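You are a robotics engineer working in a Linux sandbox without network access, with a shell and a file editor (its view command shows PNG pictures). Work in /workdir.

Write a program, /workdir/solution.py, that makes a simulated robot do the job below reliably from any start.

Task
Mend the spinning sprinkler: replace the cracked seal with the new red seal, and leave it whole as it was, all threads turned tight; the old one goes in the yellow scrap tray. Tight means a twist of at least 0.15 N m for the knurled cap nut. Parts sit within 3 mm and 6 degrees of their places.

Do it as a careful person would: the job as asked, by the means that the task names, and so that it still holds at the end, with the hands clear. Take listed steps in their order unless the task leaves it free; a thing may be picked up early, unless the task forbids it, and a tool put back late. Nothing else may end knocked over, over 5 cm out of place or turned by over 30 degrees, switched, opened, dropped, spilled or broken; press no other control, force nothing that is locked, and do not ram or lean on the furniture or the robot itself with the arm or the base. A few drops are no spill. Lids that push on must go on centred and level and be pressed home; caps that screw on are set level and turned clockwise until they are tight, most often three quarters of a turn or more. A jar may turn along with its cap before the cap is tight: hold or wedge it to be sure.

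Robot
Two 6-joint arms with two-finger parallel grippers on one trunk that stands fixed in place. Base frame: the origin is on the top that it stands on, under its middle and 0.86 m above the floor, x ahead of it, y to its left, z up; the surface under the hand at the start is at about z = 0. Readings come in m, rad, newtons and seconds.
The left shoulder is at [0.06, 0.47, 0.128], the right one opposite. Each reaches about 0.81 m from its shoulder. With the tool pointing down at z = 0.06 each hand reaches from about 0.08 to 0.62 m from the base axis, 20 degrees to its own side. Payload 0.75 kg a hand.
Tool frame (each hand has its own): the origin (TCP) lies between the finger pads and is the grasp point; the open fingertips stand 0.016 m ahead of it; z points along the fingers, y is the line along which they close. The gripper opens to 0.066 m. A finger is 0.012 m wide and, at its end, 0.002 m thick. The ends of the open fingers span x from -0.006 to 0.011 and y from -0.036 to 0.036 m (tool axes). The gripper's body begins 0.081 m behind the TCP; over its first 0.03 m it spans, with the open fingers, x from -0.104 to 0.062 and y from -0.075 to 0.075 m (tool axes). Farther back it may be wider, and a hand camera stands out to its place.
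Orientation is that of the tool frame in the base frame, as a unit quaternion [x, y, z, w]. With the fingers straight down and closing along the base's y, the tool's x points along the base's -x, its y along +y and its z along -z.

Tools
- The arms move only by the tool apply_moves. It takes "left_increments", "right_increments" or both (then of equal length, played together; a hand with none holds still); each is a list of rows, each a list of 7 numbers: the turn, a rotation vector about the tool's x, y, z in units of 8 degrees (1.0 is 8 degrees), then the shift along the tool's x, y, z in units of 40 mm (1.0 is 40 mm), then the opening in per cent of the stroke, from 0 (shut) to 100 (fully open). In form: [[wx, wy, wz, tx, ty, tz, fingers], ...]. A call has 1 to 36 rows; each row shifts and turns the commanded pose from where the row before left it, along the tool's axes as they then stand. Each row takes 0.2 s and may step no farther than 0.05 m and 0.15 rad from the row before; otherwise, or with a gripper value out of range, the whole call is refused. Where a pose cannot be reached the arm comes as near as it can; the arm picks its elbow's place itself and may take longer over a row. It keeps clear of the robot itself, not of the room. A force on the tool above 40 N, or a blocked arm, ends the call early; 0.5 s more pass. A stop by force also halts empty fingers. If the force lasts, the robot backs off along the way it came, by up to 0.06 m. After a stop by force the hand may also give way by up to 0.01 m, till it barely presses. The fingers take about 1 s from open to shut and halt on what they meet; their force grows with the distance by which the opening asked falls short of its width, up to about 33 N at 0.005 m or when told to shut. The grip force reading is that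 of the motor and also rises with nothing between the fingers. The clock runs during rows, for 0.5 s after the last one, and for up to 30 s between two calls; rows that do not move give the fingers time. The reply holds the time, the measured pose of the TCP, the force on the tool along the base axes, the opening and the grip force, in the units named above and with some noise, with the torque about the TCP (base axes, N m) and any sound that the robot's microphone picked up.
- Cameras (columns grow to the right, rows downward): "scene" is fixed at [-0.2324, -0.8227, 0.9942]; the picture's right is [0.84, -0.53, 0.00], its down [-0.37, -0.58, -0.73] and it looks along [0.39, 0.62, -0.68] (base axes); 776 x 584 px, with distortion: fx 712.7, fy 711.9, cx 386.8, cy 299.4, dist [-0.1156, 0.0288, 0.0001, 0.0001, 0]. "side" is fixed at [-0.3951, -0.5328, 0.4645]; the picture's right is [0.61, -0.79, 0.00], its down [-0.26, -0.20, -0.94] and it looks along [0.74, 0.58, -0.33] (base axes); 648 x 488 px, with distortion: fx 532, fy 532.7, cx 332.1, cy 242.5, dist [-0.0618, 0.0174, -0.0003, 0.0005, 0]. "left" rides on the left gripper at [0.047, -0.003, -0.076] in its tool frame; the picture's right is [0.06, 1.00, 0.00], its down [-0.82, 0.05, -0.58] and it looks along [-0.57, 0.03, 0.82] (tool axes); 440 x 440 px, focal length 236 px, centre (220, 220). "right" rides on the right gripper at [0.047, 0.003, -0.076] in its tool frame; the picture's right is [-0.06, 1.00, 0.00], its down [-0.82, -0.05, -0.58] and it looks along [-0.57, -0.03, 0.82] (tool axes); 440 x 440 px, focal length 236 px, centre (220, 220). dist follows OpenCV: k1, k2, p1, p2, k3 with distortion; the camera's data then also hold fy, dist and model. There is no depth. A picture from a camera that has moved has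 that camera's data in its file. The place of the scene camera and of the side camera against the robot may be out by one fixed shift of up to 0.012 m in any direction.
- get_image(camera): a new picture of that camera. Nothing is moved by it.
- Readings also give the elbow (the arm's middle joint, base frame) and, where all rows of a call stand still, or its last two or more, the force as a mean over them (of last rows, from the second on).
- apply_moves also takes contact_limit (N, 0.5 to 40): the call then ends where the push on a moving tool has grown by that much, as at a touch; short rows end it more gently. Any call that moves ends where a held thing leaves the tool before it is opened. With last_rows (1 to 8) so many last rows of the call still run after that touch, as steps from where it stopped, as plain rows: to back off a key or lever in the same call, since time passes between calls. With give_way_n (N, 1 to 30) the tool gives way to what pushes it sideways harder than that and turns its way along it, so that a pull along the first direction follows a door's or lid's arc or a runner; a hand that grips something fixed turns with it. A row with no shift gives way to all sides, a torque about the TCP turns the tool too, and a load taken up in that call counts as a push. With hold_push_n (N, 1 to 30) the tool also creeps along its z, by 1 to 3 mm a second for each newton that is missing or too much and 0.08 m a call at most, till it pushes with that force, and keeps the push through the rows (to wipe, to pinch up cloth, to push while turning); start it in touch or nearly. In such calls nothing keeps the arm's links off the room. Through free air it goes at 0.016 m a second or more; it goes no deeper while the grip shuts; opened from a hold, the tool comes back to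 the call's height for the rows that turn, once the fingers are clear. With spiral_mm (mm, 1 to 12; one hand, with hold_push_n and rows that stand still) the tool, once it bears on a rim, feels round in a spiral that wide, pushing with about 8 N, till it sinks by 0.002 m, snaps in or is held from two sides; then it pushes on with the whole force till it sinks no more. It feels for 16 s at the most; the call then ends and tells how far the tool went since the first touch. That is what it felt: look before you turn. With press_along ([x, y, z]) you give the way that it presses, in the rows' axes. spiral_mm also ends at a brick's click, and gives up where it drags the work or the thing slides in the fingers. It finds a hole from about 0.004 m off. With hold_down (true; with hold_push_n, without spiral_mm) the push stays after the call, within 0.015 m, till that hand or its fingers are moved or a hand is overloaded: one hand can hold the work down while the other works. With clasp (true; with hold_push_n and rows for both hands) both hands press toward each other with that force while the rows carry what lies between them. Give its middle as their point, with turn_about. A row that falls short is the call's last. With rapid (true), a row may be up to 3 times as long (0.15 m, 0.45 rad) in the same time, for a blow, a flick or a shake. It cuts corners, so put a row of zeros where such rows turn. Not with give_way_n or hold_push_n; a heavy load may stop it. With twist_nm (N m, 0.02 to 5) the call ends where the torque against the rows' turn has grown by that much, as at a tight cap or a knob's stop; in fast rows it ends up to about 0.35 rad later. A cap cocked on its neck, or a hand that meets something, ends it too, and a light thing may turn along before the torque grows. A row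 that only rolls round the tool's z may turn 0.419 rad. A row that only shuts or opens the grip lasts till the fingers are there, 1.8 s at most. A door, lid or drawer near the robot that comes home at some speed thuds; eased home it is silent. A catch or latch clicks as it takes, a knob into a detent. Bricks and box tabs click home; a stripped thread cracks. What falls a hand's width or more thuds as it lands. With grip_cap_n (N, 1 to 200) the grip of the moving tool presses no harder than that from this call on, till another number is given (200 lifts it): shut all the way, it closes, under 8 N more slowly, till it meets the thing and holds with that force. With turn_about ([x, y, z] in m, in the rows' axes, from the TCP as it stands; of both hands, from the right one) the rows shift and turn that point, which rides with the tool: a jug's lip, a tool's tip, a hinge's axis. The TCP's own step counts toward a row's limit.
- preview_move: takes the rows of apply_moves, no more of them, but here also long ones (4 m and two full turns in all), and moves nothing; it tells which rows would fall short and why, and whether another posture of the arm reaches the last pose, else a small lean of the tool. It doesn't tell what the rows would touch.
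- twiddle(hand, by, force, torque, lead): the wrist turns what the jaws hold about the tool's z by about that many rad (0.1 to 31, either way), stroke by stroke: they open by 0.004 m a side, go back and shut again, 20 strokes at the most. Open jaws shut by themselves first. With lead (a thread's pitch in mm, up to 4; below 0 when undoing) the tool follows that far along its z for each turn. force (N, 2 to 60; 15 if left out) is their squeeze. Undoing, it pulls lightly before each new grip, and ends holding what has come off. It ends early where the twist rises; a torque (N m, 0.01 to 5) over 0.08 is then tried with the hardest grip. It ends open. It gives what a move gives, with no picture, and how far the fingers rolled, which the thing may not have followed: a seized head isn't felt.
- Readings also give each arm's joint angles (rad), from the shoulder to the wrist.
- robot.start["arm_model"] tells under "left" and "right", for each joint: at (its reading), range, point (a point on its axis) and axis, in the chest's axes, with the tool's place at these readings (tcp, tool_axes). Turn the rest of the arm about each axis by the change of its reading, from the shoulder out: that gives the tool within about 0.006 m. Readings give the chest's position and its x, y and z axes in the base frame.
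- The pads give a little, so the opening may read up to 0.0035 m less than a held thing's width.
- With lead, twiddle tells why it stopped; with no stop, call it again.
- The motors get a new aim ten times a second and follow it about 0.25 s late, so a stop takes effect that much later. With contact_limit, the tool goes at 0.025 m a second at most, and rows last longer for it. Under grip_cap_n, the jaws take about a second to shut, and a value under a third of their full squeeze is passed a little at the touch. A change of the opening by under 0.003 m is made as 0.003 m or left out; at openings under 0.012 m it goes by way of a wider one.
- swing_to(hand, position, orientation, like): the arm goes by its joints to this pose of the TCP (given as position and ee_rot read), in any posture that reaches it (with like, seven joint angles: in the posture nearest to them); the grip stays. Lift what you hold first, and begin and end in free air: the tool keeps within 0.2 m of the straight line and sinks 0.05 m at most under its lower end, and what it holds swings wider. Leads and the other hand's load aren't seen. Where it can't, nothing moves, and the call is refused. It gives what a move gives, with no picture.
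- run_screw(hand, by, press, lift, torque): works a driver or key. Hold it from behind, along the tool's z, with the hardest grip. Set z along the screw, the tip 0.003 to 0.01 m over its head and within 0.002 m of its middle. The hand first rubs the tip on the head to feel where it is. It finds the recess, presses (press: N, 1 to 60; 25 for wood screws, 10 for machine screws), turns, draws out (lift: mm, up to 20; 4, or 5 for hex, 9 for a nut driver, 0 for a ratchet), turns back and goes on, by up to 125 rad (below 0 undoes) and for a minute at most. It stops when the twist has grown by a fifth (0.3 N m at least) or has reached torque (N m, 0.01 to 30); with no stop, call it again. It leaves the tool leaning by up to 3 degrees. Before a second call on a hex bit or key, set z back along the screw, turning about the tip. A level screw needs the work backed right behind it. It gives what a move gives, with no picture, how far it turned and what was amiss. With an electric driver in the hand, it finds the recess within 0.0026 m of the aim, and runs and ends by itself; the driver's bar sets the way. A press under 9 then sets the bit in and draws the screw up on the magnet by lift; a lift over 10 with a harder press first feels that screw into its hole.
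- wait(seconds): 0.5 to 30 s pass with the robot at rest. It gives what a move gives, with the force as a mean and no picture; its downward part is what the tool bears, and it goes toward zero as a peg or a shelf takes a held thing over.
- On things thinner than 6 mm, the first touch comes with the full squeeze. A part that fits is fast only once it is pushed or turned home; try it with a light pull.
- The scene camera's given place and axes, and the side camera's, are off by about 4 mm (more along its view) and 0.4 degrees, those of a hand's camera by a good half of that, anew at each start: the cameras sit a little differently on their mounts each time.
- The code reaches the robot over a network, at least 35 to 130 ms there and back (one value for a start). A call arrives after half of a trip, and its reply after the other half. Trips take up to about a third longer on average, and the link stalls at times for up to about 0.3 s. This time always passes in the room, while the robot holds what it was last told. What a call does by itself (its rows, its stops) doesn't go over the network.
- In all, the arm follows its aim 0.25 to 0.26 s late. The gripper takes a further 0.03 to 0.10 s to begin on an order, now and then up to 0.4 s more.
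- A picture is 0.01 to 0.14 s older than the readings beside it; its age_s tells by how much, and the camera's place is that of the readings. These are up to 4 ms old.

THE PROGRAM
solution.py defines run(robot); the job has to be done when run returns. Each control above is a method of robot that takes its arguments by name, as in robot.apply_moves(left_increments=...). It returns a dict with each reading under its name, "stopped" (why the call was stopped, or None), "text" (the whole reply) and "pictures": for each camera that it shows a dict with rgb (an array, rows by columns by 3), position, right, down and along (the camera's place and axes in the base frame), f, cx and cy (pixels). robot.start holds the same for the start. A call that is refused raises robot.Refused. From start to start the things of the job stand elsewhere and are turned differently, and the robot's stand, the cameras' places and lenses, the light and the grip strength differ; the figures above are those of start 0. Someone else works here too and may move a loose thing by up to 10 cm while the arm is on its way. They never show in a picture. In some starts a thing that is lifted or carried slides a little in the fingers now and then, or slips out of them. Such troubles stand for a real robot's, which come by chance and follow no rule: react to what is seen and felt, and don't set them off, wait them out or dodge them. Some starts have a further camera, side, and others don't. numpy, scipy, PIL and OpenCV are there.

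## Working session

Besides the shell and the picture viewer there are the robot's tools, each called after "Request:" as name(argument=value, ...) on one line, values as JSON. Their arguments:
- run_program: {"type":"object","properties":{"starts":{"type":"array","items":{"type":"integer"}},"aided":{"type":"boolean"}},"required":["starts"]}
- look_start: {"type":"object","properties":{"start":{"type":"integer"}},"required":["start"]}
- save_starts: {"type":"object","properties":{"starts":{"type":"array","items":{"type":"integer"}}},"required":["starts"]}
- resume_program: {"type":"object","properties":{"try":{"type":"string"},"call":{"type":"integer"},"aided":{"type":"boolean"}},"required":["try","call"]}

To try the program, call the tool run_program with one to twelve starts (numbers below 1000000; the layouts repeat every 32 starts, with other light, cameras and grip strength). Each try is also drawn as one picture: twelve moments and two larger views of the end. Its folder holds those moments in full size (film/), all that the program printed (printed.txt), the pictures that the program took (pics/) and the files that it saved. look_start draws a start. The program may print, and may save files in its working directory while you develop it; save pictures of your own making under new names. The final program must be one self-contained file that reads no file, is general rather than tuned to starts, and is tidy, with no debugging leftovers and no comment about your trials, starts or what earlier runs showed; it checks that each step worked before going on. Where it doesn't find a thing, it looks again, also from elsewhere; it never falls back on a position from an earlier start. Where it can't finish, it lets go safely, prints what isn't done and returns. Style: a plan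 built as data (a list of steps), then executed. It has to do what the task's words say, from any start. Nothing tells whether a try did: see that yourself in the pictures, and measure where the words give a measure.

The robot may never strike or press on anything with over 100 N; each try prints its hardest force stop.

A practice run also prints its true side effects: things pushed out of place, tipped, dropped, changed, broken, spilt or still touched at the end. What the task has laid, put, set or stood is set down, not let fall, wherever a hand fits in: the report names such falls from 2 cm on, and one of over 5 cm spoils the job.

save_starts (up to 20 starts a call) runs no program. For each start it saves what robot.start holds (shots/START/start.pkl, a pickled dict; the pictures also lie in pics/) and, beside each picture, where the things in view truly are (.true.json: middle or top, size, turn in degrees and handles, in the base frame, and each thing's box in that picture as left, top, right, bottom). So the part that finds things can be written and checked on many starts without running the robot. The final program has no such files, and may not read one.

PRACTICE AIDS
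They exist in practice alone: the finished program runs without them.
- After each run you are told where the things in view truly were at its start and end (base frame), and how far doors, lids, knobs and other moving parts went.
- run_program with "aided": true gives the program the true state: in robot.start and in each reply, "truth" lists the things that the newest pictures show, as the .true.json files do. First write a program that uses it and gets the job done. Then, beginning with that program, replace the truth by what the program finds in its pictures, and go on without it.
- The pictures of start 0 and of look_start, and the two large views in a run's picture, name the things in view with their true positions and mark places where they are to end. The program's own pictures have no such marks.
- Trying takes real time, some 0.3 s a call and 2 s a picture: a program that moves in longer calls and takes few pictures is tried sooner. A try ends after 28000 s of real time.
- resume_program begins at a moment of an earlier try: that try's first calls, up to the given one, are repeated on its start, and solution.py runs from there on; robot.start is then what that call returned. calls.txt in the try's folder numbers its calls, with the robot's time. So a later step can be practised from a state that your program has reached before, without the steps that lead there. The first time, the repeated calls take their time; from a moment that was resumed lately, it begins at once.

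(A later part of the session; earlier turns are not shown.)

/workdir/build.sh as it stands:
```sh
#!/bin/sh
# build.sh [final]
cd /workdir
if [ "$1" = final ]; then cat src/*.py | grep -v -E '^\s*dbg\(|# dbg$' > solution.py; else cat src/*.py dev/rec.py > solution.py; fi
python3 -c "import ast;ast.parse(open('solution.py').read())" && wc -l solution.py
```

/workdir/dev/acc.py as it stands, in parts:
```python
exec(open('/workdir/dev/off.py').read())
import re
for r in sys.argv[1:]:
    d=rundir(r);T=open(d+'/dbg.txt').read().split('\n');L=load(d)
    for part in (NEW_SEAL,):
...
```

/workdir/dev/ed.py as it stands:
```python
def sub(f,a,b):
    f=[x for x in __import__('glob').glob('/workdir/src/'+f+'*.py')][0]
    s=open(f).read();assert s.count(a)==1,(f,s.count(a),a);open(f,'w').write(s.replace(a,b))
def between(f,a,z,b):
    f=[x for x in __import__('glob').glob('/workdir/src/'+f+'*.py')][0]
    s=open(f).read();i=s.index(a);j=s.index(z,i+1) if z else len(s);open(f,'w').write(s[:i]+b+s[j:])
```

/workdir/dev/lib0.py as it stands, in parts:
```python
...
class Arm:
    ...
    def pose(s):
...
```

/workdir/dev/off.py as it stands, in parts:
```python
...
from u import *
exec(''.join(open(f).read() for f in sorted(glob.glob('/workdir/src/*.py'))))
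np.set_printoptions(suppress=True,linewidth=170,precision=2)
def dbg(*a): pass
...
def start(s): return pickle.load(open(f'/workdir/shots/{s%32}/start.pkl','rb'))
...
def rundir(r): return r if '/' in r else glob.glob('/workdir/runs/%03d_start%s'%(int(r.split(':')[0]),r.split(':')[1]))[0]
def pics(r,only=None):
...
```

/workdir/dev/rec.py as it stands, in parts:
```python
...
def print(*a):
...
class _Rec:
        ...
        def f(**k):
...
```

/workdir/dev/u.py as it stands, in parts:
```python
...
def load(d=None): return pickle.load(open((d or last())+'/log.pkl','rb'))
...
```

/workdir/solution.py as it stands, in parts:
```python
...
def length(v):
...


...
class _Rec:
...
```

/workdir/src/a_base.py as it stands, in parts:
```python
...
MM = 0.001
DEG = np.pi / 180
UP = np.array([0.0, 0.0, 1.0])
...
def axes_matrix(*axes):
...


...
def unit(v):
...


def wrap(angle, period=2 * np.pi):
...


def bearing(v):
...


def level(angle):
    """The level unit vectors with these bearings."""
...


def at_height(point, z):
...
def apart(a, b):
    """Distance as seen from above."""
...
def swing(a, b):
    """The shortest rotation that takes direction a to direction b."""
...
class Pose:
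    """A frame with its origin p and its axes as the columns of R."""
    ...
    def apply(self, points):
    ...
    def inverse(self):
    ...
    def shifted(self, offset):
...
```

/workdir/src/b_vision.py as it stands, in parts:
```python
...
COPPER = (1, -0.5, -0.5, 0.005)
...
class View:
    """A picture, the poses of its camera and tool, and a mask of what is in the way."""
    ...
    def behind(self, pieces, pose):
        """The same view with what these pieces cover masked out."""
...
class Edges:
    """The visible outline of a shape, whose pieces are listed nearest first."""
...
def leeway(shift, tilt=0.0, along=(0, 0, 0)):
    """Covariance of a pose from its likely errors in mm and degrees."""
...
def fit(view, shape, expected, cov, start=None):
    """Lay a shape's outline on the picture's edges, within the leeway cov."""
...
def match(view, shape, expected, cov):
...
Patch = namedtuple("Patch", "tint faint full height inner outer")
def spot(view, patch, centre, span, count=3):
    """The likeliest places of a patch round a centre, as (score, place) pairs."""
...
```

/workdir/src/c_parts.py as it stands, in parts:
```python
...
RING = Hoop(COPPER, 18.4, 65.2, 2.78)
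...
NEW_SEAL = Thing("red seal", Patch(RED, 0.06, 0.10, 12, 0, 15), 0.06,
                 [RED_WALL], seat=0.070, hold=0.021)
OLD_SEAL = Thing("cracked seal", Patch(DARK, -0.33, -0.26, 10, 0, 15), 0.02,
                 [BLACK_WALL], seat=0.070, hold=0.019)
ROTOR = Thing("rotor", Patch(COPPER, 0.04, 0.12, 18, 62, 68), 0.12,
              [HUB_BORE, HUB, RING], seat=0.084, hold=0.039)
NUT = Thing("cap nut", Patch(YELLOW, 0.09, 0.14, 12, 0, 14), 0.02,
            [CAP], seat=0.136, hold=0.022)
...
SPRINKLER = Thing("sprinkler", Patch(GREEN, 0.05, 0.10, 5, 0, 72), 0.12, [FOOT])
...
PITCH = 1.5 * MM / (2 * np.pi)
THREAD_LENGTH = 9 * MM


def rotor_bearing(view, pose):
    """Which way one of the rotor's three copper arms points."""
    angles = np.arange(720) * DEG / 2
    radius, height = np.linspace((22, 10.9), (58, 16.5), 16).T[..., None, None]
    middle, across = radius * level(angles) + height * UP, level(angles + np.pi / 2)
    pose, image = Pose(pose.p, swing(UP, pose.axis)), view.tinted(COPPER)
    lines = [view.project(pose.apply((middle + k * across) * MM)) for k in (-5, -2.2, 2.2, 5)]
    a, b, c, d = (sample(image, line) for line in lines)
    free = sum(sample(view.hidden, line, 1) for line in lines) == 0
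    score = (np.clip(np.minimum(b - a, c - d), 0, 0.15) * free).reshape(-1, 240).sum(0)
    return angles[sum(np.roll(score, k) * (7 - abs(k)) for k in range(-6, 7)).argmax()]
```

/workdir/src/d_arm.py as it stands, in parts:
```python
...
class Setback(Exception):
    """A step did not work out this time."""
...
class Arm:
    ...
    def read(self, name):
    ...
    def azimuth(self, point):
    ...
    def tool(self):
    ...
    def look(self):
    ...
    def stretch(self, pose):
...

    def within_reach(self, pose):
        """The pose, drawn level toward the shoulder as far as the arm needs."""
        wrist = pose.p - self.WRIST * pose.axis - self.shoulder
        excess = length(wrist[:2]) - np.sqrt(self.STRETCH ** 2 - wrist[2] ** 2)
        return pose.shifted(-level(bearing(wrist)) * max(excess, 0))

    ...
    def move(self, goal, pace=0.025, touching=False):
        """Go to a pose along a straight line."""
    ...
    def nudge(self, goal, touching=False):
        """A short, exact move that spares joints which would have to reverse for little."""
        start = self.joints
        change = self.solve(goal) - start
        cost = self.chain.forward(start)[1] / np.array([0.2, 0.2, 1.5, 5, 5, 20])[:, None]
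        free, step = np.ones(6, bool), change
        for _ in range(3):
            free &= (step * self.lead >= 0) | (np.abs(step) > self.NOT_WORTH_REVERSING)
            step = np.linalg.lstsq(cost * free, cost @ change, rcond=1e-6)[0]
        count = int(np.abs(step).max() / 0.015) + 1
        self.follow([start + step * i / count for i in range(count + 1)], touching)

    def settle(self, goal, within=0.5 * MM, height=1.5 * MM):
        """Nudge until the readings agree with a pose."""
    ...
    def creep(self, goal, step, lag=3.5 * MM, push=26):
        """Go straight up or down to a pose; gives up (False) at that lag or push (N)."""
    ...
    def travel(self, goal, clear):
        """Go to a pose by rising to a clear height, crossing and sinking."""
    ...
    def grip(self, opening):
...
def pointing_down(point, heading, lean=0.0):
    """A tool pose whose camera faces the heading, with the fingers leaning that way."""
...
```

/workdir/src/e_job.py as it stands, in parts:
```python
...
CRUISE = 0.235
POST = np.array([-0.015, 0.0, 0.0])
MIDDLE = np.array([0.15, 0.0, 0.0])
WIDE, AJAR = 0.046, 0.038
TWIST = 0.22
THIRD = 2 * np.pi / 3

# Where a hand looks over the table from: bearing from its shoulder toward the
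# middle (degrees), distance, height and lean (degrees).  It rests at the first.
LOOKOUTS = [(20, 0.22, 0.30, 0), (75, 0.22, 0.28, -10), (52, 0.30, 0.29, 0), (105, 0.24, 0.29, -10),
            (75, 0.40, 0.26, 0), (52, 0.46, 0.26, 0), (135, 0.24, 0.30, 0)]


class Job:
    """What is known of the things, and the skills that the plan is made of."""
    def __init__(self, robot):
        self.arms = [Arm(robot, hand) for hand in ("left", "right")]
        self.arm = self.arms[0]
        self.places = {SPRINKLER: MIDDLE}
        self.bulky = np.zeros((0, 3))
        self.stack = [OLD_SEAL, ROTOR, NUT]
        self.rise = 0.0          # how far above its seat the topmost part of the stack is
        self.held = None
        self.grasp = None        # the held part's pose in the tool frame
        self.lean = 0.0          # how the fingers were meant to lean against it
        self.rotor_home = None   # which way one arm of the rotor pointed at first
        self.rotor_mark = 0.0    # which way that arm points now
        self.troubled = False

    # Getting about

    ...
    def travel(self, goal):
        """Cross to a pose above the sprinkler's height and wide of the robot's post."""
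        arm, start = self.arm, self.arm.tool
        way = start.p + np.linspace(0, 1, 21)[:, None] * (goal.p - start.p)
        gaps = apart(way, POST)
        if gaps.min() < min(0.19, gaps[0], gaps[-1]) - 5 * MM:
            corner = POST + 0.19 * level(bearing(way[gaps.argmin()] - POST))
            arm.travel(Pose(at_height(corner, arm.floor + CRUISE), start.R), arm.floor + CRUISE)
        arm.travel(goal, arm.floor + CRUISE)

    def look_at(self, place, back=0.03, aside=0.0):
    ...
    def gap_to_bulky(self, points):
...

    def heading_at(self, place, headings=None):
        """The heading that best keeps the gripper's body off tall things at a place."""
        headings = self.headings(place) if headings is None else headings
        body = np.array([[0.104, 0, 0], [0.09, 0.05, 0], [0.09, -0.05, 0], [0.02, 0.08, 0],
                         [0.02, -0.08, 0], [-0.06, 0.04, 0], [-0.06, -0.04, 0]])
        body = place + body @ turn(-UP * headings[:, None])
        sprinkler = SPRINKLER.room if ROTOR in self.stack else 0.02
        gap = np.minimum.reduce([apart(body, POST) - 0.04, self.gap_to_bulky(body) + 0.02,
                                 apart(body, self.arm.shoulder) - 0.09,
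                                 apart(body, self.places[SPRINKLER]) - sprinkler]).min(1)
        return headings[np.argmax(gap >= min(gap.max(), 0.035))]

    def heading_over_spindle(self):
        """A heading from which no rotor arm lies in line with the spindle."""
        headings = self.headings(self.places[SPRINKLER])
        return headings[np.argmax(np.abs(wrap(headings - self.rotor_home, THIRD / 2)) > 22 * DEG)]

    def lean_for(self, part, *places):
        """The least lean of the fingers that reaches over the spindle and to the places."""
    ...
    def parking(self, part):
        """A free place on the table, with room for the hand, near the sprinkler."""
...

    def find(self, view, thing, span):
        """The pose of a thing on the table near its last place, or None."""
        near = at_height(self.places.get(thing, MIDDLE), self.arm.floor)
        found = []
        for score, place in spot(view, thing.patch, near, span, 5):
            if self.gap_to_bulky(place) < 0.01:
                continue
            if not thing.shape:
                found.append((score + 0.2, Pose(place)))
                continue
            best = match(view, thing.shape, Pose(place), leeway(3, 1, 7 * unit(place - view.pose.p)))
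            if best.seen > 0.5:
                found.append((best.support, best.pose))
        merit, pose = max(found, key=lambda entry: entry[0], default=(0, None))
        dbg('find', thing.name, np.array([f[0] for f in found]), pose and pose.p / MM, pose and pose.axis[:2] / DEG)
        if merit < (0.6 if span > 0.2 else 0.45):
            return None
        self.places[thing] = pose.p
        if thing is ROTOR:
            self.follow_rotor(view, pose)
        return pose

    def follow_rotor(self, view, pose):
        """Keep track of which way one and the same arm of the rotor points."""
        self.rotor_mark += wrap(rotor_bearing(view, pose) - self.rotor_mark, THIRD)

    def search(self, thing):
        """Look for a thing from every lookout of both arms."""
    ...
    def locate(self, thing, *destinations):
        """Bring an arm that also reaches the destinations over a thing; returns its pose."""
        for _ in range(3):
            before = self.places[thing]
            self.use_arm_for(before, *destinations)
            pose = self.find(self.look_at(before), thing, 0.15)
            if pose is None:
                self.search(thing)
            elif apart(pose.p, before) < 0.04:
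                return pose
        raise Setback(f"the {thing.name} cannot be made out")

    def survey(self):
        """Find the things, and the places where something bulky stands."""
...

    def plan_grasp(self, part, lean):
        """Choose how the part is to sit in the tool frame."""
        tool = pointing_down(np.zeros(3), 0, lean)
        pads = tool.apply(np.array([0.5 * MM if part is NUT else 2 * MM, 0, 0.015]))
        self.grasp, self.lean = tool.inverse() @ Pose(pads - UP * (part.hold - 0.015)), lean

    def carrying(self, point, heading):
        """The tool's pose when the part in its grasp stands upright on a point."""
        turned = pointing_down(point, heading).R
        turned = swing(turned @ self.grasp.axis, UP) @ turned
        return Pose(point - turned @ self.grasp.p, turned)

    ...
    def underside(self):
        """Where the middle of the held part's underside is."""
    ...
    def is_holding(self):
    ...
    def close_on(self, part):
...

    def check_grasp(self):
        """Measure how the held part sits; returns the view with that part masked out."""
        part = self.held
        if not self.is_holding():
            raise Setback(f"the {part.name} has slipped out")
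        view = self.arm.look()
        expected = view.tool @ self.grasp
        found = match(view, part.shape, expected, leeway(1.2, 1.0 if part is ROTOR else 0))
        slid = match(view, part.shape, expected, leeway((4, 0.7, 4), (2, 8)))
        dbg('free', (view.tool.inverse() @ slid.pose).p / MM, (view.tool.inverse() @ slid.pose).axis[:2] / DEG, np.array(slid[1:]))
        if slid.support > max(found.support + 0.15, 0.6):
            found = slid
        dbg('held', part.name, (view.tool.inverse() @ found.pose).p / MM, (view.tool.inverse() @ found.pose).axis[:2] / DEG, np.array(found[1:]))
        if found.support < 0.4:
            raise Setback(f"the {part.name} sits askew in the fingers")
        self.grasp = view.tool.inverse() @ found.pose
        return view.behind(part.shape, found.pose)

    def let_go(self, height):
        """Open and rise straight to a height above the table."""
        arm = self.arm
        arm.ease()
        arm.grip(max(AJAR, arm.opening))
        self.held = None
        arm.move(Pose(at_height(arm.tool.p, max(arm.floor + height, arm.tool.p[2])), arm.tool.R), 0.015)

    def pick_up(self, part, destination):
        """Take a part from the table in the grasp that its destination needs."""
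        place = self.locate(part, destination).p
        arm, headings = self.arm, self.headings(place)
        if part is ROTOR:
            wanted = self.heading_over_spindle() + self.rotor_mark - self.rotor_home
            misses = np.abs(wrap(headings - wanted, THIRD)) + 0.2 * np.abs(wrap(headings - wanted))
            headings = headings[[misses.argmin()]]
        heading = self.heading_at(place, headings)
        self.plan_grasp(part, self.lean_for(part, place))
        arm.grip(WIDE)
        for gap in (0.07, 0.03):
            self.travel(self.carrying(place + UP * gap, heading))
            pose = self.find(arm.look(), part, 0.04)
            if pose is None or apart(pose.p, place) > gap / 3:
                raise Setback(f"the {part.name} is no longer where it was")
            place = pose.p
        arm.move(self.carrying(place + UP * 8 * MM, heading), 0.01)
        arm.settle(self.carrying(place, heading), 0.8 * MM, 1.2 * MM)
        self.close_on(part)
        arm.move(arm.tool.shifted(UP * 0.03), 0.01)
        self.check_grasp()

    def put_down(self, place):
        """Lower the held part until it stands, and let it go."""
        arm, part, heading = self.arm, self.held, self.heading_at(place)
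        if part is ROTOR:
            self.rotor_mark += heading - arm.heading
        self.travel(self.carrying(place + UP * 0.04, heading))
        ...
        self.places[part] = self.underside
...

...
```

```bash
cd /workdir && cat > /tmp/sp.py <<'EOF'
exec(open('/workdir/dev/off.py').read().replace("exec(''.join(open(f).read() for f in sorted(glob.glob('/workdir/src/*.py'))))","exec(''.join(open(f).read() for f in sorted(glob.glob('/workdir/src/*.py'))).replace('score[best] > 0.15','score[best] > 0.0'))"))
import re
# collect views with rotor parked on table
out=[]
for d in sorted(glob.glob('/workdir/runs/01[67]_start*')):
    calls=[int(m) for m in re.findall(r'\[(\d+)\] find rotor',open(d+'/dbg.txt').read())]
    P=pics(d,calls)
    for c,v in P.items():
        T=[t for t in v.truth or [] if 'rotor' in t['name'] and 'centre' in t]
        if not T: continue
        t=T[0];a=t['yaw']*DEG
        p=np.array([*t['centre'][:2],v.arm.floor])+8.3*MM*level(a+75*DEG)
        out.append((d[-11:],c,v,p))
for v in [o[2] for o in out]: v.arm=None; v.fits=None; v.picture=None
import pickle
pickle.dump([(d,c,dict(pic=v.pic,pose=(v.pose.p,v.pose.R),tool=(v.tool.p,v.tool.R),hidden=v.hidden),p) for d,c,v,p in out],open('/tmp/rot.pkl','wb'))
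for d,c,v,p in out:
    if v.pose.p[2]<0.25: continue
    S=spot(v,ROTOR.patch,p,0.3,4)
    print(d,c,[(round(float(s),2),int(apart(q,p)/MM)) for s,q in S])
EOF
python3 /tmp/sp.py
```

```text
016_start11 230 [(0.33, 5), (0.16, 290), (0.16, 81), (0.15, 72)]
016_start12 233 [(0.38, 7), (0.14, 68), (0.14, 70), (0.13, 91)]
016_start13 222 [(0.32, 3), (0.17, 71), (0.12, 72), (0.11, 71)]
016_start14 237 [(0.29, 0), (0.15, 286), (0.15, 76), (0.15, 72)]
016_start14 259 [(0.31, 2), (0.2, 289), (0.15, 78), (0.14, 71)]
016_start14 281 [(0.27, 2), (0.21, 292), (0.14, 76), (0.13, 137)]
/016_start2 295 [(0.23, 8), (0.15, 137), (0.15, 81), (0.1, 63)]
/016_start5 225 [(0.24, 4), (0.13, 78), (0.13, 74), (0.13, 133)]
/016_start7 231 [(0.47, 12), (0.15, 80), (0.12, 77), (0.12, 147)]
/016_start7 259 [(0.46, 12), (0.16, 76), (0.16, 81), (0.11, 148)]
/016_start8 244 [(0.28, 8), (0.18, 76), (0.13, 61), (0.11, 130)]
/016_start9 268 [(0.2, 4), (0.14, 85), (0.11, 134), (0.1, 80)]
017_start15 252 [(0.37, 4), (0.2, 76), (0.15, 74), (0.13, 242)]
017_start16 228 [(0.33, 7), (0.13, 70), (0.13, 68), (0.12, 128)]
017_start17 256 [(0.14, 5), (0.12, 131), (0.11, 62), (0.11, 76)]
017_start17 260 [(0.2, 4), (0.07, 131), (0.07, 73), (0.07, 83)]
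017_start17 262 [(0.31, 7), (0.13, 74), (0.09, 79), (0.09, 224)]
017_start17 264 [(0.05, 137), (0.03, 219), (0.03, 145), (0.02, 255)]
017_start17 267 [(0.04, 294), (0.02, 249), (0.01, 247), (0.01, 198)]
017_start17 271 [(0.1, 299), (0.06, 209), (0.04, 299), (0.02, 298)]
017_start17 274 [(0.02, 299), (0.01, 265), (0.0, 296), (0.0, 260)]
017_start17 276 [(0.15, 52), (0.1, 161), (0.09, 130), (0.08, 75)]
017_start17 280 [(0.06, 217), (0.04, 29), (0.04, 283), (0.03, 222)]
017_start17 282 [(0.07, 97), (0.05, 296), (0.04, 272), (0.04, 139)]
017_start17 284 [(0.02, 187), (0.01, 273), (0.01, 157), (0.0, 247)]
017_start17 287 [(0.07, 215), (0.05, 132), (0.04, 183), (0.03, 129)]
017_start17 291 [(0.06, 287), (0.06, 191), (0.05, 270), (0.03, 258)]
017_start17 294 []
017_start17 296 []
017_start17 303 [(0.17, 5), (0.13, 75), (0.12, 131), (0.11, 62)]
017_start18 249 [(0.32, 4), (0.16, 79), (0.14, 73), (0.14, 134)]
017_start19 239 [(0.23, 5), (0.15, 69), (0.13, 253), (0.11, 73)]
017_start20 250 [(0.4, 3), (0.14, 74), (0.14, 134), (0.13, 77)]
017_start21 221 [(0.21, 1), (0.11, 136), (0.1, 74), (0.1, 129)]
017_start21 243 [(0.22, 1), (0.11, 69), (0.11, 135), (0.1, 74)]
017_start22 237 [(0.28, 5), (0.13, 137), (0.12, 71), (0.12, 232)]
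017_start23 259 [(0.33, 6), (0.14, 66), (0.12, 75), (0.11, 141)]
017_start24 234 [(0.15, 4), (0.11, 158), (0.09, 133), (0.08, 67)]
017_start25 239 [(0.28, 8), (0.17, 77), (0.15, 80), (0.12, 130)]
017_start26 228 [(0.32, 3), (0.12, 77), (0.11, 134), (0.09, 73)]
```

```bash
cd /workdir && cat > /tmp/sp2.py <<'EOF'
exec(open('/workdir/dev/off.py').read().replace("exec(''.join(open(f).read() for f in sorted(glob.glob('/workdir/src/*.py'))))","exec(''.join(open(f).read() for f in sorted(glob.glob('/workdir/src/*.py'))).replace('score[best] > 0.15','score[best] > 0.0'))"))
D=[]
for d,c,x,p in pickle.load(open('/tmp/rot.pkl','rb')):
    v=View(x['pic'],Pose(*x['pose']),Pose(*x['tool']));v.hidden=x['hidden']
    E=Edges(v,[RING],Pose(p))
    if E.seen>0.45 and v.pose.p[2]>0.25: D.append((d,c,v,p))
print(len(D))
for tint,fa,fu in [(COPPER,.04,.12),(COPPER,.02,.07),(COPPER,.02,.05),((1,-.5,-.5,.01),.03,.08),((1,-.5,-.5,.02),.03,.09),((1,-.5,-.5,0),.02,.06),((1,-1,0,.005),.02,.06)]:
    R=[]
    for d,c,v,p in D:
        S=spot(v,Patch(tint,fa,fu,18,62,68),p,0.25,4)
        t=max([s for s,q in S if apart(q,p)<.02],default=0);f=max([s for s,q in S if apart(q,p)>=.02],default=0);R.append((t,f))
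    R=np.array(R);print(tint,fa,fu,np.percentile(R[:,0],[0,5,10,50]),np.percentile(R[:,0]/R[:,1],[0,5,10,50]))
for d,c,v,p in D:
    if d.endswith('17') or d.endswith('24'):
        s,q=spot(v,Patch(COPPER,.02,.07,18,62,68),p,0.25,4)[0];f=match(v,ROTOR.shape,Pose(q),leeway(3,1,7*unit(q-v.pose.p)));print(d,c,s,apart(q,p),f[1:])
EOF
python3 /tmp/sp2.py
```

```text
29
(1, -0.5, -0.5, 0.005) 0.04 0.12 [0.   0.   0.11 0.27] [0.   0.   0.94 1.94]
(1, -0.5, -0.5, 0.005) 0.02 0.07 [0.   0.1  0.32 0.43] [0.   0.65 1.74 2.29]
(1, -0.5, -0.5, 0.005) 0.02 0.05 [0.   0.22 0.37 0.47] [0.   1.54 1.86 2.29]
(1, -0.5, -0.5, 0.01) 0.03 0.08 [0.   0.13 0.32 0.47] [0.   0.68 1.78 2.41]
(1, -0.5, -0.5, 0.02) 0.03 0.09 [0.06 0.22 0.41 0.53] [0.65 1.37 2.14 2.58]
(1, -0.5, -0.5, 0) 0.02 0.06 [0.13 0.19 0.25 0.4 ] [1.13 1.47 1.53 2.05]
(1, -1, 0, 0.005) 0.02 0.06 [0.   0.13 0.34 0.47] [0.   0.73 1.87 2.48]
017_start17 256 0.33780405 0.006184658438426833 (np.float64(0.6666666666666666), 1.0)
017_start17 276 0.3299197 0.006708203932499748 (np.float64(0.7575757575757576), 0.9880239520958084)
017_start17 280 0.1168337 0.21725676053922977 (np.float64(0.18055555555555555), 0.44171779141104295)
017_start17 287 0.08632696 0.12486092262994057 (np.float64(0.3597122302158273), 0.86875)
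017_start17 303 0.35853457 0.006184658438426833 (np.float64(0.6900584795321637), 1.0)
017_start24 234 0.26245207 0.0047434164902529245 (np.float64(0.6666666666666666), 1.0)
```

```bash
cd /workdir && for d in runs/01[67]_start*; do echo -n "$(basename $d): "; grep -E "\] held" $d/dbg.txt | sed -E 's/.*held ([a-z]{3})[a-z ]* \[ *([-0-9.]+) +([-0-9.]+) +([-0-9.]+) *\] \[ *([-0-9.]+) +([-0-9.]+) *\] \[ *([0-9.]+).*/\1 \2 \4 \5 \7/' | awk '{printf "%s(%.0f,%.0f,%.0f,%.0f) ",($1==p?"":$1),$2,$3,$4,$5*10;p=$1}'; echo; done
```

```text
016_start10: cap(1,22,-0,8) rot(2,40,1,8) cra(2,19,-0,9) (2,19,-0,10) (2,19,-0,10) 
016_start11: cap(0,22,-0,9) rot(2,39,0,8) cra(2,18,-0,8) (2,18,-0,9) red(2,20,-4,10) (2,20,-4,10) (2,20,-4,10) (2,20,-4,9) rot(2,37,0,9) (2,37,-0,8) (2,37,-0,8) (2,37,-0,8) cap(0,22,0,9) (-0,23,0,10) (-0,24,0,9) (-0,23,0,7) 
016_start12: cap(1,22,-0,7) rot(1,39,1,8) cra(2,19,-0,9) (2,19,-0,9) (2,19,-0,9) red(1,21,0,10) (1,20,0,9) (2,20,0,9) (2,20,0,9) rot(3,40,-0,9) (3,40,-0,9) (3,40,-0,9) (3,40,-0,9) cap(0,23,0,8) (-0,24,0,8) (-1,25,0,8) (-1,25,0,7) 
016_start13: cap(1,22,-0,7) rot(1,39,1,7) cra(2,19,-0,8) (2,19,-0,9) red(0,22,0,8) (0,22,0,8) (0,22,0,7) (1,22,0,7) rot(2,40,0,7) (2,40,0,7) (2,40,0,7) (2,40,0,7) cap(1,23,0,8) (0,24,0,8) (0,24,0,8) (0,24,0,7) 
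016_start14: cap(1,22,-0,8) rot(3,39,-3,9) cra(0,16,-0,9) (0,15,-0,10) red(1,20,-8,9) (1,20,-8,10) (1,21,-8,10) (1,21,-8,10) rot(3,38,-4,9) (3,38,-4,9) (3,38,-4,9) (3,38,-4,9) (3,38,-4,9) cap(-0,23,0,9) (-1,24,0,10) (-1,24,0,9) (-1,24,0,8) 
016_start2: cap(0,21,-0,7) rot(2,39,1,7) cra(1,19,0,6) (1,20,-0,10) red(1,22,-2,10) (1,22,-2,10) (1,22,-2,10) (1,22,-2,9) rot(2,38,0,8) (1,38,0,7) (1,38,0,7) (1,38,0,8) cap(-1,22,-0,10) (-1,22,-0,8) (-1,21,-0,9) (-1,21,-0,6) 
016_start5: cap(0,22,-0,5) rot(2,41,0,7) cra(2,20,-0,8) (2,20,-0,9) red(2,20,-4,7) (3,20,-4,9) (3,20,-4,9) (2,20,-4,8) rot(2,38,-0,8) (2,41,-0,8) (2,41,-0,8) (2,41,-0,8) cap(-0,22,0,7) (-0,23,0,6) (-0,23,0,6) (-1,23,0,5) 
016_start7: cap(1,23,0,8) rot(2,38,1,9) cra(1,17,-0,9) (1,17,-0,10) red(2,21,-8,9) (3,21,-8,10) (2,21,-8,9) (2,21,-8,8) rot(1,39,0,9) (3,40,-0,9) (3,41,-0,9) (3,41,-0,9) (3,41,-0,8) cap(-0,22,0,10) (-0,22,-0,9) (-0,22,-0,10) (-0,22,-0,7) 
016_start8: cap(1,21,-0,6) rot(3,40,-3,8) cra(1,19,-0,6) (1,21,0,9) red(3,18,-20,9) (3,19,-20,8) (3,19,-20,10) (3,18,-20,8) rot(3,38,-3,8) (3,41,-3,8) (3,41,-3,8) (3,41,-3,8) 
016_start9: cap(-0,21,-0,9) rot(4,39,-4,9) cra(2,19,-16,8) (2,19,-16,8) red(1,21,0,10) (2,20,0,8) (1,20,0,7) (2,20,0,7) rot(4,38,-4,9) (4,38,-4,8) (4,38,-4,8) (4,38,-4,8) cap(1,23,0,9) (1,24,0,8) (1,24,0,8) (1,24,0,7) 
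017_start15: cap(1,22,0,7) rot(1,39,2,8) cra(1,18,-0,9) (1,18,-0,10) red(2,20,-12,9) (2,20,-12,9) (2,20,-12,9) (2,20,-12,9) rot(3,39,0,9) (3,39,-0,8) (3,39,-0,8) (3,39,-0,8) cap(-1,23,3,9) (-1,22,3,9) (-1,21,3,8) (-1,22,3,7) 
017_start16: cap(-1,21,-0,6) rot(2,38,0,7) cra(3,20,0,8) (3,20,0,9) red(-1,20,-4,8) (-1,20,-4,9) (-1,20,-4,9) (-1,20,-4,9) rot(2,39,0,7) (2,39,0,8) (2,39,0,7) (2,39,0,7) cap(-1,20,-0,8) (-1,21,-0,9) (-1,21,-0,9) (-1,21,-0,7) 
017_start17: cap(1,22,0,6) rot(2,40,1,7) cra(2,19,-0,9) (1,21,-0,10) red(1,22,0,8) (1,21,0,8) (1,21,0,8) (1,21,0,8) rot(3,39,1,7) (3,39,1,8) (3,39,1,7) (3,39,1,7) cap(-0,22,-0,8) (-1,23,0,8) (-1,23,0,8) (-1,23,0,7) 
017_start18: cap(-1,22,-0,8) rot(3,39,0,8) cra(1,19,-0,7) (1,20,-0,10) red(2,21,-4,9) (2,20,-4,9) (2,20,-4,10) (2,21,-4,9) rot(1,38,1,9) (1,38,1,9) (1,38,1,9) (1,38,1,9) cap(-0,23,0,9) (-0,24,0,9) (-0,24,0,8) (-0,24,0,6) 
017_start19: cap(0,22,-0,7) rot(3,39,-3,8) cra(3,21,0,9) (2,22,0,10) red(2,19,-20,10) (2,20,-20,8) (2,20,-20,8) (2,19,-20,9) rot(4,40,-3,9) (5,40,-4,8) (5,40,-4,8) (5,40,-4,8) cap(1,23,0,10) (1,23,0,9) (1,23,0,9) (1,23,0,8) 
017_start20: cap(-0,22,0,8) rot(2,35,1,7) cra(2,20,0,6) (2,20,0,9) red(1,21,0,9) (1,22,0,8) (1,21,0,9) (1,21,0,8) rot(2,39,0,9) (2,43,0,8) (2,43,0,6) (2,43,0,6) cap(0,22,0,7) (-0,22,0,8) (-0,22,-0,7) (-0,22,-0,6) 
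017_start21: cap(1,22,-0,8) rot(2,39,0,7) cra(1,20,-0,8) (1,20,-0,9) red(1,21,-4,8) (2,20,-4,9) (1,21,-4,10) (1,21,-4,8) rot(1,38,0,7) (0,39,0,7) (0,39,0,8) (0,39,0,7) (0,39,0,7) cap(-0,23,0,7) (-0,22,0,4) (1,23,0,4) (1,23,0,3) 
017_start22: cap(1,23,0,6) rot(2,40,1,7) cra(1,19,-0,4) (1,19,0,10) red(1,21,-4,8) (2,20,-4,8) (1,20,-4,9) (1,20,-4,8) rot(2,39,0,7) (2,39,1,8) (2,39,1,8) (2,39,1,7) cap(2,23,0,6) (1,24,0,6) (1,24,0,6) (4,24,0,3) (1,24,0,7) (1,24,0,6) (1,24,0,6) 
017_start23: cap(-0,22,-0,6) rot(2,39,1,8) cra(3,20,0,6) (3,20,0,10) red(-1,22,-2,10) (0,22,-2,8) (-0,21,-2,10) (-1,21,-2,9) rot(3,39,0,9) (3,38,0,9) (3,39,0,8) (3,39,0,8) cap(-1,22,-0,8) (-1,22,-0,9) (-1,22,-0,8) (-1,22,-0,6) 
017_start24: cap(0,21,-0,6) rot(2,38,1,7) cra(1,20,-0,9) (0,20,-0,8) red(3,22,-4,7) (4,21,-4,10) (4,21,-4,10) (4,21,-4,9) rot(2,39,0,7) (2,41,0,7) (2,41,0,7) (2,41,0,6) cap(0,23,0,7) (-2,26,4,8) (-2,26,4,7) (-2,26,4,7) 
017_start25: cap(-0,20,-0,6) rot(3,38,0,8) cra(2,20,0,9) (2,20,-0,10) red(1,22,0,9) (2,21,0,9) (2,20,0,7) (2,19,0,8) rot(3,38,0,9) (3,38,0,8) (3,38,0,8) (3,38,0,8) cap(-0,22,0,9) (-1,22,0,9) (-0,22,0,9) (-1,22,0,9) 
017_start26: cap(1,21,-0,6) rot(2,39,0,9) cra(1,17,-0,8) (1,17,-0,9) red(2,20,-8,10) (3,19,-8,8) (3,18,-8,10) (3,18,-8,10) rot(1,37,0,9) (1,37,0,9) (1,37,0,8) (1,37,0,9) cap(1,22,-0,9) (0,23,0,9) (0,23,0,10) (0,23,0,8) 
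```

```bash
cd /workdir && cp -r src src_017 && cat > /tmp/e.py <<'EOF'
exec(open('/workdir/dev/ed.py').read())
sub('b','score[best] > 0.15','score[best] > 0.12')
sub('c','Patch(COPPER, 0.04, 0.12, 18, 62, 68)','Patch(COPPER, 0.02, 0.05, 18, 62, 68)')
sub('c','''THREAD_LENGTH = 9 * MM
''','''THREAD_LENGTH = 9 * MM

# The nut and the seals can roll.  They then lie with their axis this high, and
# are gripped this far from their underside.
AXLE, WAIST = 13.7 * MM, 7.3 * MM


def lying(place, direction):
    """The pose of a part that lies on its side."""
    return Pose(place + UP * AXLE - direction * WAIST, axes_matrix(UP, np.cross(direction, UP), direction))


def is_lying(pose):
    return pose.tilt > 50 * DEG


def place_of(pose):
    """The point of the table under a part."""
    return pose.apply(UP * WAIST) - UP * AXLE if is_lying(pose) else pose.p
''')
sub('e','''THIRD = 2 * np.pi / 3
''','''THIRD = 2 * np.pi / 3
BACK, FORTH = -25 * DEG, 40 * DEG

# The corners of the gripper's body and of the wrist, in the tool frame.
HAND = np.array([[-104, 0, -85], [-90, 50, -85], [-90, -50, -85], [-20, 80, -85], [-20, -80, -85],
                 [60, 40, -85], [60, -40, -85], [50, 0, -200], [-50, 0, -200]]) * MM
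''')
sub('e','''        self.troubled = False

''','''        self.decoys = []         # places where a closer look showed nothing
        self.snag = None         # a heading in which the fingers did not get down
        self.troubled = False

''')
sub('e','''        gaps = apart(way, POST)
        if gaps.min() < min(0.19, gaps[0], gaps[-1]) - 5 * MM:
            corner = POST + 0.19 * level(bearing(way[gaps.argmin()] - POST))
            arm.travel(Pose(at_height(corner, arm.floor + CRUISE), start.R), arm.floor + CRUISE)
        arm.travel(goal, arm.floor + CRUISE)
''','''        clear = arm.floor + CRUISE + 0.085 * (self.gap_to_bulky(way).min() < 0.01)
        gaps = apart(way, POST)
        if gaps.min() < min(0.19, gaps[0], gaps[-1]) - 5 * MM:
            corner = POST + 0.19 * level(bearing(way[gaps.argmin()] - POST))
            arm.travel(Pose(at_height(corner, clear), start.R), clear)
        arm.travel(goal, clear)
''')
between('e','    def heading_at(','    def heading_over_spindle','''    def roomiest(self, place, stances):
        """The first (heading, lean, ...) that keeps the hand off tall things, and its gap."""
        arm = self.arm
        tools = [pointing_down(place + UP * 0.02, *stance[:2]) for stance in stances]
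        hand = np.array([tool.apply(HAND) for tool in tools])
        sprinkler = SPRINKLER.room if ROTOR in self.stack else 0.02
        gaps = np.minimum.reduce([apart(hand, POST) - 0.04, self.gap_to_bulky(hand) - 0.01,
                                  apart(hand, arm.shoulder) - 0.09,
                                  apart(hand, self.places[SPRINKLER]) - sprinkler]).min(1)
        gaps -= [not arm.reaches(tool) for tool in tools]
        best = np.argmax(gaps >= min(gaps.max(), 0.035))
        dbg('stance', np.array(stances[best]) / DEG - np.eye(len(stances[0]))[0] * arm.azimuth(place) / DEG, round(gaps[best], 3))
        return stances[best], gaps[best]

    def heading_at(self, place):
        return self.roomiest(place, [(heading, self.lean) for heading in self.headings(place)])[0][0]

    def stance_for(self, part, pose):
        """The heading and lean for picking a part up, and the lean for setting it down again.

        The last is None where the part can go straight on.  Otherwise it is first
        stood up, or brought to where there is more room.
        """
        place = place_of(pose)
        headings, lean = self.headings(place), self.lean_for(part, place)
        if is_lying(pose):
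            along = bearing(pose.axis)
            direct = [(along, BACK, FORTH), (along + np.pi, FORTH, BACK)]
            others = [(along + k * np.pi / 2, lean, lean) for lean in (0, FORTH) for k in range(4)]
        elif part is ROTOR:
            wanted = self.heading_over_spindle() + self.rotor_mark - self.rotor_home
            misses = np.abs(wrap(headings - wanted, THIRD)) + 0.2 * np.abs(wrap(headings - wanted))
            direct = [(headings[misses.argmin()], lean, None)]
            others = [(heading, lean, lean) for heading in headings]
        else:
            direct = [(heading, lean, None) for heading in headings]
            others = [(heading, FORTH, FORTH) for heading in headings]
        for stances in (direct, direct + others):
            clear = [stance for stance in stances
                     if self.snag is None or abs(wrap(stance[0] - self.snag, np.pi)) > 55 * DEG]
            stance, gap = self.roomiest(place, clear or stances)
            if clear and gap > 0:
                break
        return stance

''')
between('e','    def find(self','    def follow_rotor','''    def posture(self, view, part, place):
        """The fit of a part that stands at a place, or else leans or lies there."""
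        ray = 7 * unit(place - view.pose.p)
        standing = match(view, part.shape, Pose(place), leeway(3, 1, ray))
        if standing.support > 0.85:
            return standing
        if part is ROTOR:
            fallen = match(view, part.shape, Pose(place), leeway(5, 10, ray))
        else:
            poses = [lying(place, direction) for direction in level(np.arange(12) * 30 * DEG)]
            fallen = max((match(view, part.shape, pose, leeway(3, (12, 0.5), ray @ pose.R))
                          for pose in poses), key=lambda found: found.support)
        dbg('  posture', np.array([standing.support, fallen.support]), fallen.pose.axis)
        return fallen if fallen.support > standing.support + 0.12 else standing

    def find(self, view, thing, span):
        """The pose of a thing on the table near its last place, or None."""
        near, roaming = at_height(self.places.get(thing, MIDDLE), self.arm.floor), span > 0.2
        found = []
        for score, place in spot(view, thing.patch, near, span, 5):
            if self.gap_to_bulky(place) < 0.01 or roaming and any(
                    apart(place, decoy) < 0.03 for decoy in self.decoys):
                continue
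            if not thing.shape:
                found.append((score + 0.2, Pose(place)))
                continue
            best = self.posture(view, thing, place)
            if best.seen > 0.5:
                found.append((best.support, best.pose))
                if best.support > 0.8:
                    break
        merit, pose = max(found, key=lambda entry: entry[0], default=(0, None))
        dbg('find', thing.name, np.array([f[0] for f in found]), pose and place_of(pose) / MM, pose and pose.axis[:2] / DEG)
        if merit < (0.6 if roaming else 0.45):
            return None
        self.places[thing] = place_of(pose)
        if thing is ROTOR:
            self.follow_rotor(view, pose)
        return pose

''')
sub('e','''            if pose is None:
                self.search(thing)
            elif apart(pose.p, before) < 0.04:
                return pose
''','''            if pose is None:
                self.decoys += [before] * (attempt > 0)
                self.search(thing)
            elif apart(place_of(pose), before) < 0.04:
                self.decoys = []
                return pose
''')
sub('e','''        for _ in range(3):
            before = self.places[thing]''','''        for attempt in range(4):
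            before = self.places[thing]''')
between('e','    def plan_grasp(','    def carrying(','''    def plan_grasp(self, part, lean, rolled=False):
        """Choose where, in the tool frame, the part is to meet the table."""
        tool = pointing_down(np.zeros(3), 0, lean)
        ahead, height = (0.010, AXLE) if rolled else (0.015, part.hold - 0.015)
        pads = tool.apply(np.array([0.5 * MM if part is NUT else 2 * MM, 0, ahead]))
        self.grasp, self.lean = tool.inverse() @ Pose(pads - UP * height), lean

''')
between('e','    def check_grasp(','    def let_go(','''    def check_grasp(self, certainty=0.0):
        """Measure how the held part sits; returns the view with that part masked out."""
        part = self.held
        if not self.is_holding():
            raise Setback(f"the {part.name} has slipped out")
        view = self.arm.look()
        expected = view.tool @ self.grasp
        snug = leeway(1.2, 1.0 if part is ROTOR else 0)
        found = max(fit(view, part.shape, expected, snug), match(view, part.shape, expected, snug),
                    key=lambda candidate: candidate.support)
        slid = match(view, part.shape, expected, leeway((4, 0.7, 4), (2, 8)))
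        dbg('free', (view.tool.inverse() @ slid.pose).p / MM, (view.tool.inverse() @ slid.pose).axis[:2] / DEG, np.array(slid[1:]))
        if slid.support > max(found.support + 0.15, 0.6):
            found = slid
        dbg('held', part.name, (view.tool.inverse() @ found.pose).p / MM, (view.tool.inverse() @ found.pose).axis[:2] / DEG, np.array(found[1:]))
        if found.support < certainty:
            raise Setback(f"the {part.name} sits askew in the fingers")
        if found.support > 0.45:
            self.grasp = view.tool.inverse() @ found.pose
        return view.behind(part.shape, view.tool @ self.grasp)

''')
between('e','    def pick_up(','    def put_down(','''    def lift(self, part, pose):
        """Grip a part on the table and raise it; tells whether it can go on in this grasp."""
        def gripping(gap):
            axis = pose.axis if part is ROTOR and pose.tilt > 3 * DEG else UP
            return Pose(place_of(pose) + UP * gap, swing(UP, axis)) @ self.carrying(np.zeros(3), heading)
        arm = self.arm
        arm.grip(WIDE)
        heading, lean, release = self.stance_for(part, pose)
        self.plan_grasp(part, lean, is_lying(pose))
        for gap in (0.07, 0.03):
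            self.travel(gripping(gap))
            before, pose = pose, self.find(arm.look(), part, 0.04)
            if pose is None or apart(place_of(pose), place_of(before)) > gap / 3:
                raise Setback(f"the {part.name} is no longer where it was")
            if is_lying(pose) or is_lying(before):
                heading, lean, release = self.stance_for(part, pose)
                self.plan_grasp(part, lean, is_lying(pose))
        arm.move(gripping(0.025), 0.01)
        self.snag = None if arm.creep(gripping(3 * MM), 5 * MM, 7 * MM, 18) else heading
        if self.snag is not None:
            raise Setback(f"the fingers do not get down beside the {part.name}")
        arm.settle(gripping(0), 0.8 * MM, 1.2 * MM)
        self.close_on(part)
        arm.move(arm.tool.shifted(UP * 0.03), 0.01)
        if release is not None:
            self.plan_grasp(part, release, is_lying(pose))
        return release is None

    def pick_up(self, part, destination):
        """Take a part from the table in the grasp that its destination needs."""
        for _ in range(4):
            if self.lift(part, self.locate(part, destination)):
                self.check_grasp(0.42)
                return
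            self.put_down(self.parking(part))
        raise Setback(f"the {part.name} cannot be stood up")

''')
sub('d','''    def within_reach(self''','''    def reaches(self, pose):
        roll = wrap(bearing(pose.R[:, 1]) - np.pi / 2 - self.azimuth(pose.p - self.WRIST * pose.axis))
        return 0.2 < self.stretch(pose) < self.STRETCH and abs(roll) < 165 * DEG

    def within_reach(self''')
EOF
python3 /tmp/e.py && ./build.sh && cat > /tmp/po.py <<'EOF'
exec(open('/workdir/dev/off.py').read())
import re,time
TH={'cap nut':NUT,'red seal':NEW_SEAL,'cracked seal':OLD_SEAL,'rotor':ROTOR}
for d in sys.argv[1:]:
    d=rundir(d)
    F=re.findall(r'\[(\d+)\] find (cap nut|red seal|cracked seal|rotor) \[[^]]+\] \[([^]]+)\]',open(d+'/dbg.txt').read())
    P=pics(d,[int(f[0]) for f in F]);print(d)
    for c,n,p in F:
        v=P.get(int(c))
        if v is None or int(c)<20 or n=='rotor': continue
        T=[t for t in v.truth or [] if n in t['name'] and 'centre' in t]
        if not T: continue
        t=T[0];S=spot(v,TH[n].patch,at_height(t['centre'],v.arm.floor),0.03,1)
        if not S: print(c,n,'nospot');continue
        o=[];dbg=lambda *a:o.extend(a[1:]);t0=time.time()
        f=Job.posture(None,v,TH[n],S[0][1])
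        if o: print(c,n,'h',int(v.pose.p[2]/MM),'true tilt',t['tilt'],t['yaw'],o[0],int(bearing(o[1])/DEG),(place_of(f.pose)-at_height(t['centre'],v.arm.floor))/MM,round(time.time()-t0,1))
EOF
python3 /tmp/po.py 17:21 16:8 16:10 17:22 17:17
```

```text
1501 solution.py
/workdir/runs/017_start21
301 cap nut h 310 true tilt 0 77.0 [0.68 0.78] -154 [-0.32 -3.26  1.42] 0.2
327 cap nut h 312 true tilt 90 100.0 [0.41 0.83] -177 [ 4.19 -0.47  3.67] 0.3
331 cap nut h 364 true tilt 90 100.0 [0.72 0.85] -159 [ 5.25 -4.53  3.02] 0.3
333 cap nut h 312 true tilt 90 100.0 [0.44 0.75] 178 [ 4.15 -1.43  4.42] 0.2
337 cap nut h 364 true tilt 90 100.0 [0.69 0.91] -160 [ 5.5  -4.52  2.33] 0.2
339 cap nut h 312 true tilt 90 100.0 [0.44 0.79] -177 [ 4.3  -1.53  3.88] 0.2
343 cap nut h 363 true tilt 90 100.0 [0.75 0.97] -170 [ 5.03 -5.41  3.88] 0.2
349 cap nut h 312 true tilt 90 100.0 [0.4  0.86] -179 [ 4.28 -1.28  3.95] 0.2
353 cap nut h 364 true tilt 90 100.0 [0.75 0.88] 26 [ 2.04 -6.57  1.72] 0.3
355 cap nut h 313 true tilt 90 100.0 [0.44 0.82] -179 [ 3.79 -1.31  4.77] 0.2
359 cap nut h 361 true tilt 90 100.0 [0.72 0.88] 24 [ 2.19 -5.79  1.37] 0.3
361 cap nut h 313 true tilt 90 100.0 [0.44 0.82] 179 [ 4.32 -1.48  3.32] 0.2
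365 cap nut h 363 true tilt 90 100.0 [0.78 0.88] -159 [ 5.08 -4.58  4.99] 0.2
371 cap nut h 311 true tilt 90 100.0 [0.36 0.79] -179 [ 3.77 -1.07  4.45] 0.2
375 cap nut h 362 true tilt 90 100.0 [0.78 0.88] 24 [ 5.54 -4.37  4.47] 0.2
377 cap nut h 314 true tilt 90 100.0 [0.48 0.81] 179 [ 3.98 -1.39  3.41] 0.2
381 cap nut h 169 true tilt 90 100.0 [0.68 0.88] -170 [3.49 1.79 3.29] 0.4
383 cap nut h 140 true tilt 90 100.0 [0.63 0.87] -169 [3.26 1.97 2.5 ] 0.5
401 cap nut h 313 true tilt 90 96.0 [0.52 0.81] 178 [ 3.77 -2.13  3.99] 0.2
405 cap nut h 172 true tilt 90 96.0 [0.63 0.92] -177 [3.97 0.24 2.43] 0.4
407 cap nut h 139 true tilt 90 96.0 [0.66 0.84] -176 [3.79 0.46 1.38] 0.5
424 cap nut h 313 true tilt 90 49.0 [0.7 1. ] -42 [-4.47  3.06  5.34] 0.2
426 cap nut h 313 true tilt 90 49.0 [0.76 0.81] -36 [-0.11 -1.96  0.82] 0.2
430 cap nut h 171 true tilt 90 49.0 [0.63 0.96] -41 [-5.26  3.44  0.79] 0.6
432 cap nut h 127 true tilt 90 49.0 [0.51 0.92] -43 [-5.45  4.25  0.23] 0.5
/workdir/runs/016_start8
94 cap nut h 313 true tilt 89 56.0 [0.46 0.86] -121 [-10.04   9.38  -0.8 ] 0.1
96 cap nut h 311 true tilt 89 56.0 [0.72 0.74] 156 [-2.37 -0.31  3.35] 0.2
98 cap nut h 313 true tilt 89 56.0 [0.84 1.  ] 146 [ 4.54 -2.13 -0.12] 0.2
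304 cap nut h 309 true tilt 89 56.0 [0.72 0.96] 146 [ 2.88 -3.84  0.45] 0.2
308 cap nut h 169 true tilt 89 56.0 [0.48 0.79] 144 [ 4.08 -3.35  1.35] 0.4
315 cap nut h 310 true tilt 89 56.0 [0.76 1.  ] 146 [ 3.09 -3.78  0.5 ] 0.2
319 cap nut h 169 true tilt 89 56.0 [0.57 1.  ] 143 [ 4.26 -1.86  2.3 ] 0.3
321 cap nut h 130 true tilt 89 56.0 [0.45 0.92] 142 [ 4.38 -1.61  0.9 ] 0.4
328 cap nut h 311 true tilt 89 56.0 [0.8  0.96] 146 [ 2.97 -3.75  0.05] 0.2
332 cap nut h 168 true tilt 89 56.0 [0.52 0.81] 144 [ 4.12 -3.14  0.99] 0.3
339 cap nut h 309 true tilt 89 56.0 [0.76 1.  ] 145 [ 2.99 -3.62 -0.12] 0.2
343 cap nut h 168 true tilt 89 56.0 [0.53 0.81] 144 [ 3.99 -3.28  1.72] 0.5
350 cap nut h 310 true tilt 89 56.0 [0.8 1. ] 146 [ 3.13 -3.64 -0.3 ] 0.3
354 cap nut h 170 true tilt 89 56.0 [0.7  0.81] 145 [-1.02 -0.51  2.09] 0.4
356 cap nut h 128 true tilt 89 56.0 [0.56 0.71] 139 [ 3.53 -3.91 -0.81] 0.4
363 cap nut h 310 true tilt 89 56.0 [0.8 1. ] 146 [ 2.82 -3.88  0.41] 0.3
367 cap nut h 168 true tilt 89 56.0 [0.69 0.77] 144 [-0.41 -1.45  4.41] 0.5
369 cap nut h 133 true tilt 89 56.0 [0.55 0.73] 144 [ 4.42 -3.38 -0.59] 0.4
/workdir/runs/016_start10
106 cap nut h 183 true tilt 0 -142.0 [0.84 0.61] 154 [-8.63 10.62  3.79] 0.3
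205 cracked seal h 315 true tilt 0 -108.0 [0.77 0.54] -93 [-1.47  5.37  2.95] 0.2
209 cracked seal h 175 true tilt 0 -108.0 [0.53 0.43] 130 [-0.67  5.24  2.52] 0.3
221 cracked seal h 316 true tilt 0 -108.0 [0.84 0.48] 158 [-1.33  5.61  2.61] 0.2
225 cracked seal h 175 true tilt 0 -108.0 [0.51 0.44] -92 [-0.25  5.18  1.27] 0.3
237 cracked seal h 316 true tilt 0 -108.0 [0.81 0.58] -92 [-1.35  5.57  2.76] 0.2
241 cracked seal h 174 true tilt 0 -108.0 [0.53 0.4 ] -92 [-0.12  5.4   1.16] 0.3
257 cracked seal h 174 true tilt 0 -108.0 [0.55 0.41] 130 [0.33 5.31 0.3 ] 0.3
/workdir/runs/017_start22
/workdir/runs/017_start17
106 cap nut h 173 true tilt 0 -121.0 [0.83 0.67] 27 [ 0.71 -9.5   3.01] 0.3
369 cap nut h 127 true tilt 0 -121.0 [0.73 0.64] -160 [  2.45 -10.39   1.88] 0.6
394 cap nut h 128 true tilt 0 -125.0 [0.85 0.61] 24 [ 2.98 -9.95  0.12] 0.5
```

```bash
cd /workdir && cat > /tmp/e.py <<'EOF'
exec(open('/workdir/dev/ed.py').read())
sub('e','standing.support + 0.12','standing.support + 0.04')
sub('e','arm.move(gripping(0.025), 0.01)','arm.move(gripping(0.03), 0.01)')
EOF
python3 /tmp/e.py; cat > dev/inject.py <<'EOF'


# development only: lets parts go in mid-carry to exercise the recovery
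_INJ=dict(left=None,todo=None)
_close=Job.close_on
def _close2(s,part):
    _close(s,part)
    key=part.name+('-off' if part in s.stack else '-on')
    _INJ['key']=key;_INJ['left']=_INJ['todo'].get(key)
Job.close_on=_close2
_ga=_Rec.__getattr__
def _ga2(s,name):
    f=_ga(s,name)
    if _INJ['todo'] is None:
        r=np.random.default_rng(int(abs(sum(s.start['left_position'])+sum(s.start['right_position']))*1e4)+SEED)
        _INJ['todo']={k:r.uniform(0.04,0.35) for k in r.choice(KINDS,COUNT,replace=False)};dbg('INJECT',_INJ['todo'])
    if name!='apply_moves': return f
    def g(**k):
        n=[a for a in k if a.endswith('increments')][0];rows=k[n]
        if _INJ['left'] is not None and rows[0][6]==0:
            for i,row in enumerate(rows):
                _INJ['left']-=length(np.array(row[3:6]))*0.04*(len(rows)>5)
                if _INJ['left']<0:
                    _INJ['left']=None;_INJ['todo'].pop(_INJ['key'])
                    f(**{n:rows[:i+1]+[[0]*6+[50]]*2});r=dict(f(**{n:[[0]*7]*2}));r['stopped']='injected drop '+_INJ['key']+str(np.round(r[n.split('_')[0]+'_position'],2));return r
        elif rows[0][6]>0: _INJ['left']=None
        return f(**k)
    return g
_Rec.__getattr__=_ga2
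EOF
cat > inj.sh <<'EOF'
#!/bin/sh
# inj.sh SEED COUNT kind,kind
cd /workdir; ./build.sh; echo "SEED=$1;COUNT=$2;KINDS='$3'.split(',')" >> solution.py; cat dev/inject.py >> solution.py
EOF
chmod +x inj.sh; ./build.sh
```

```text
1501 solution.py
```

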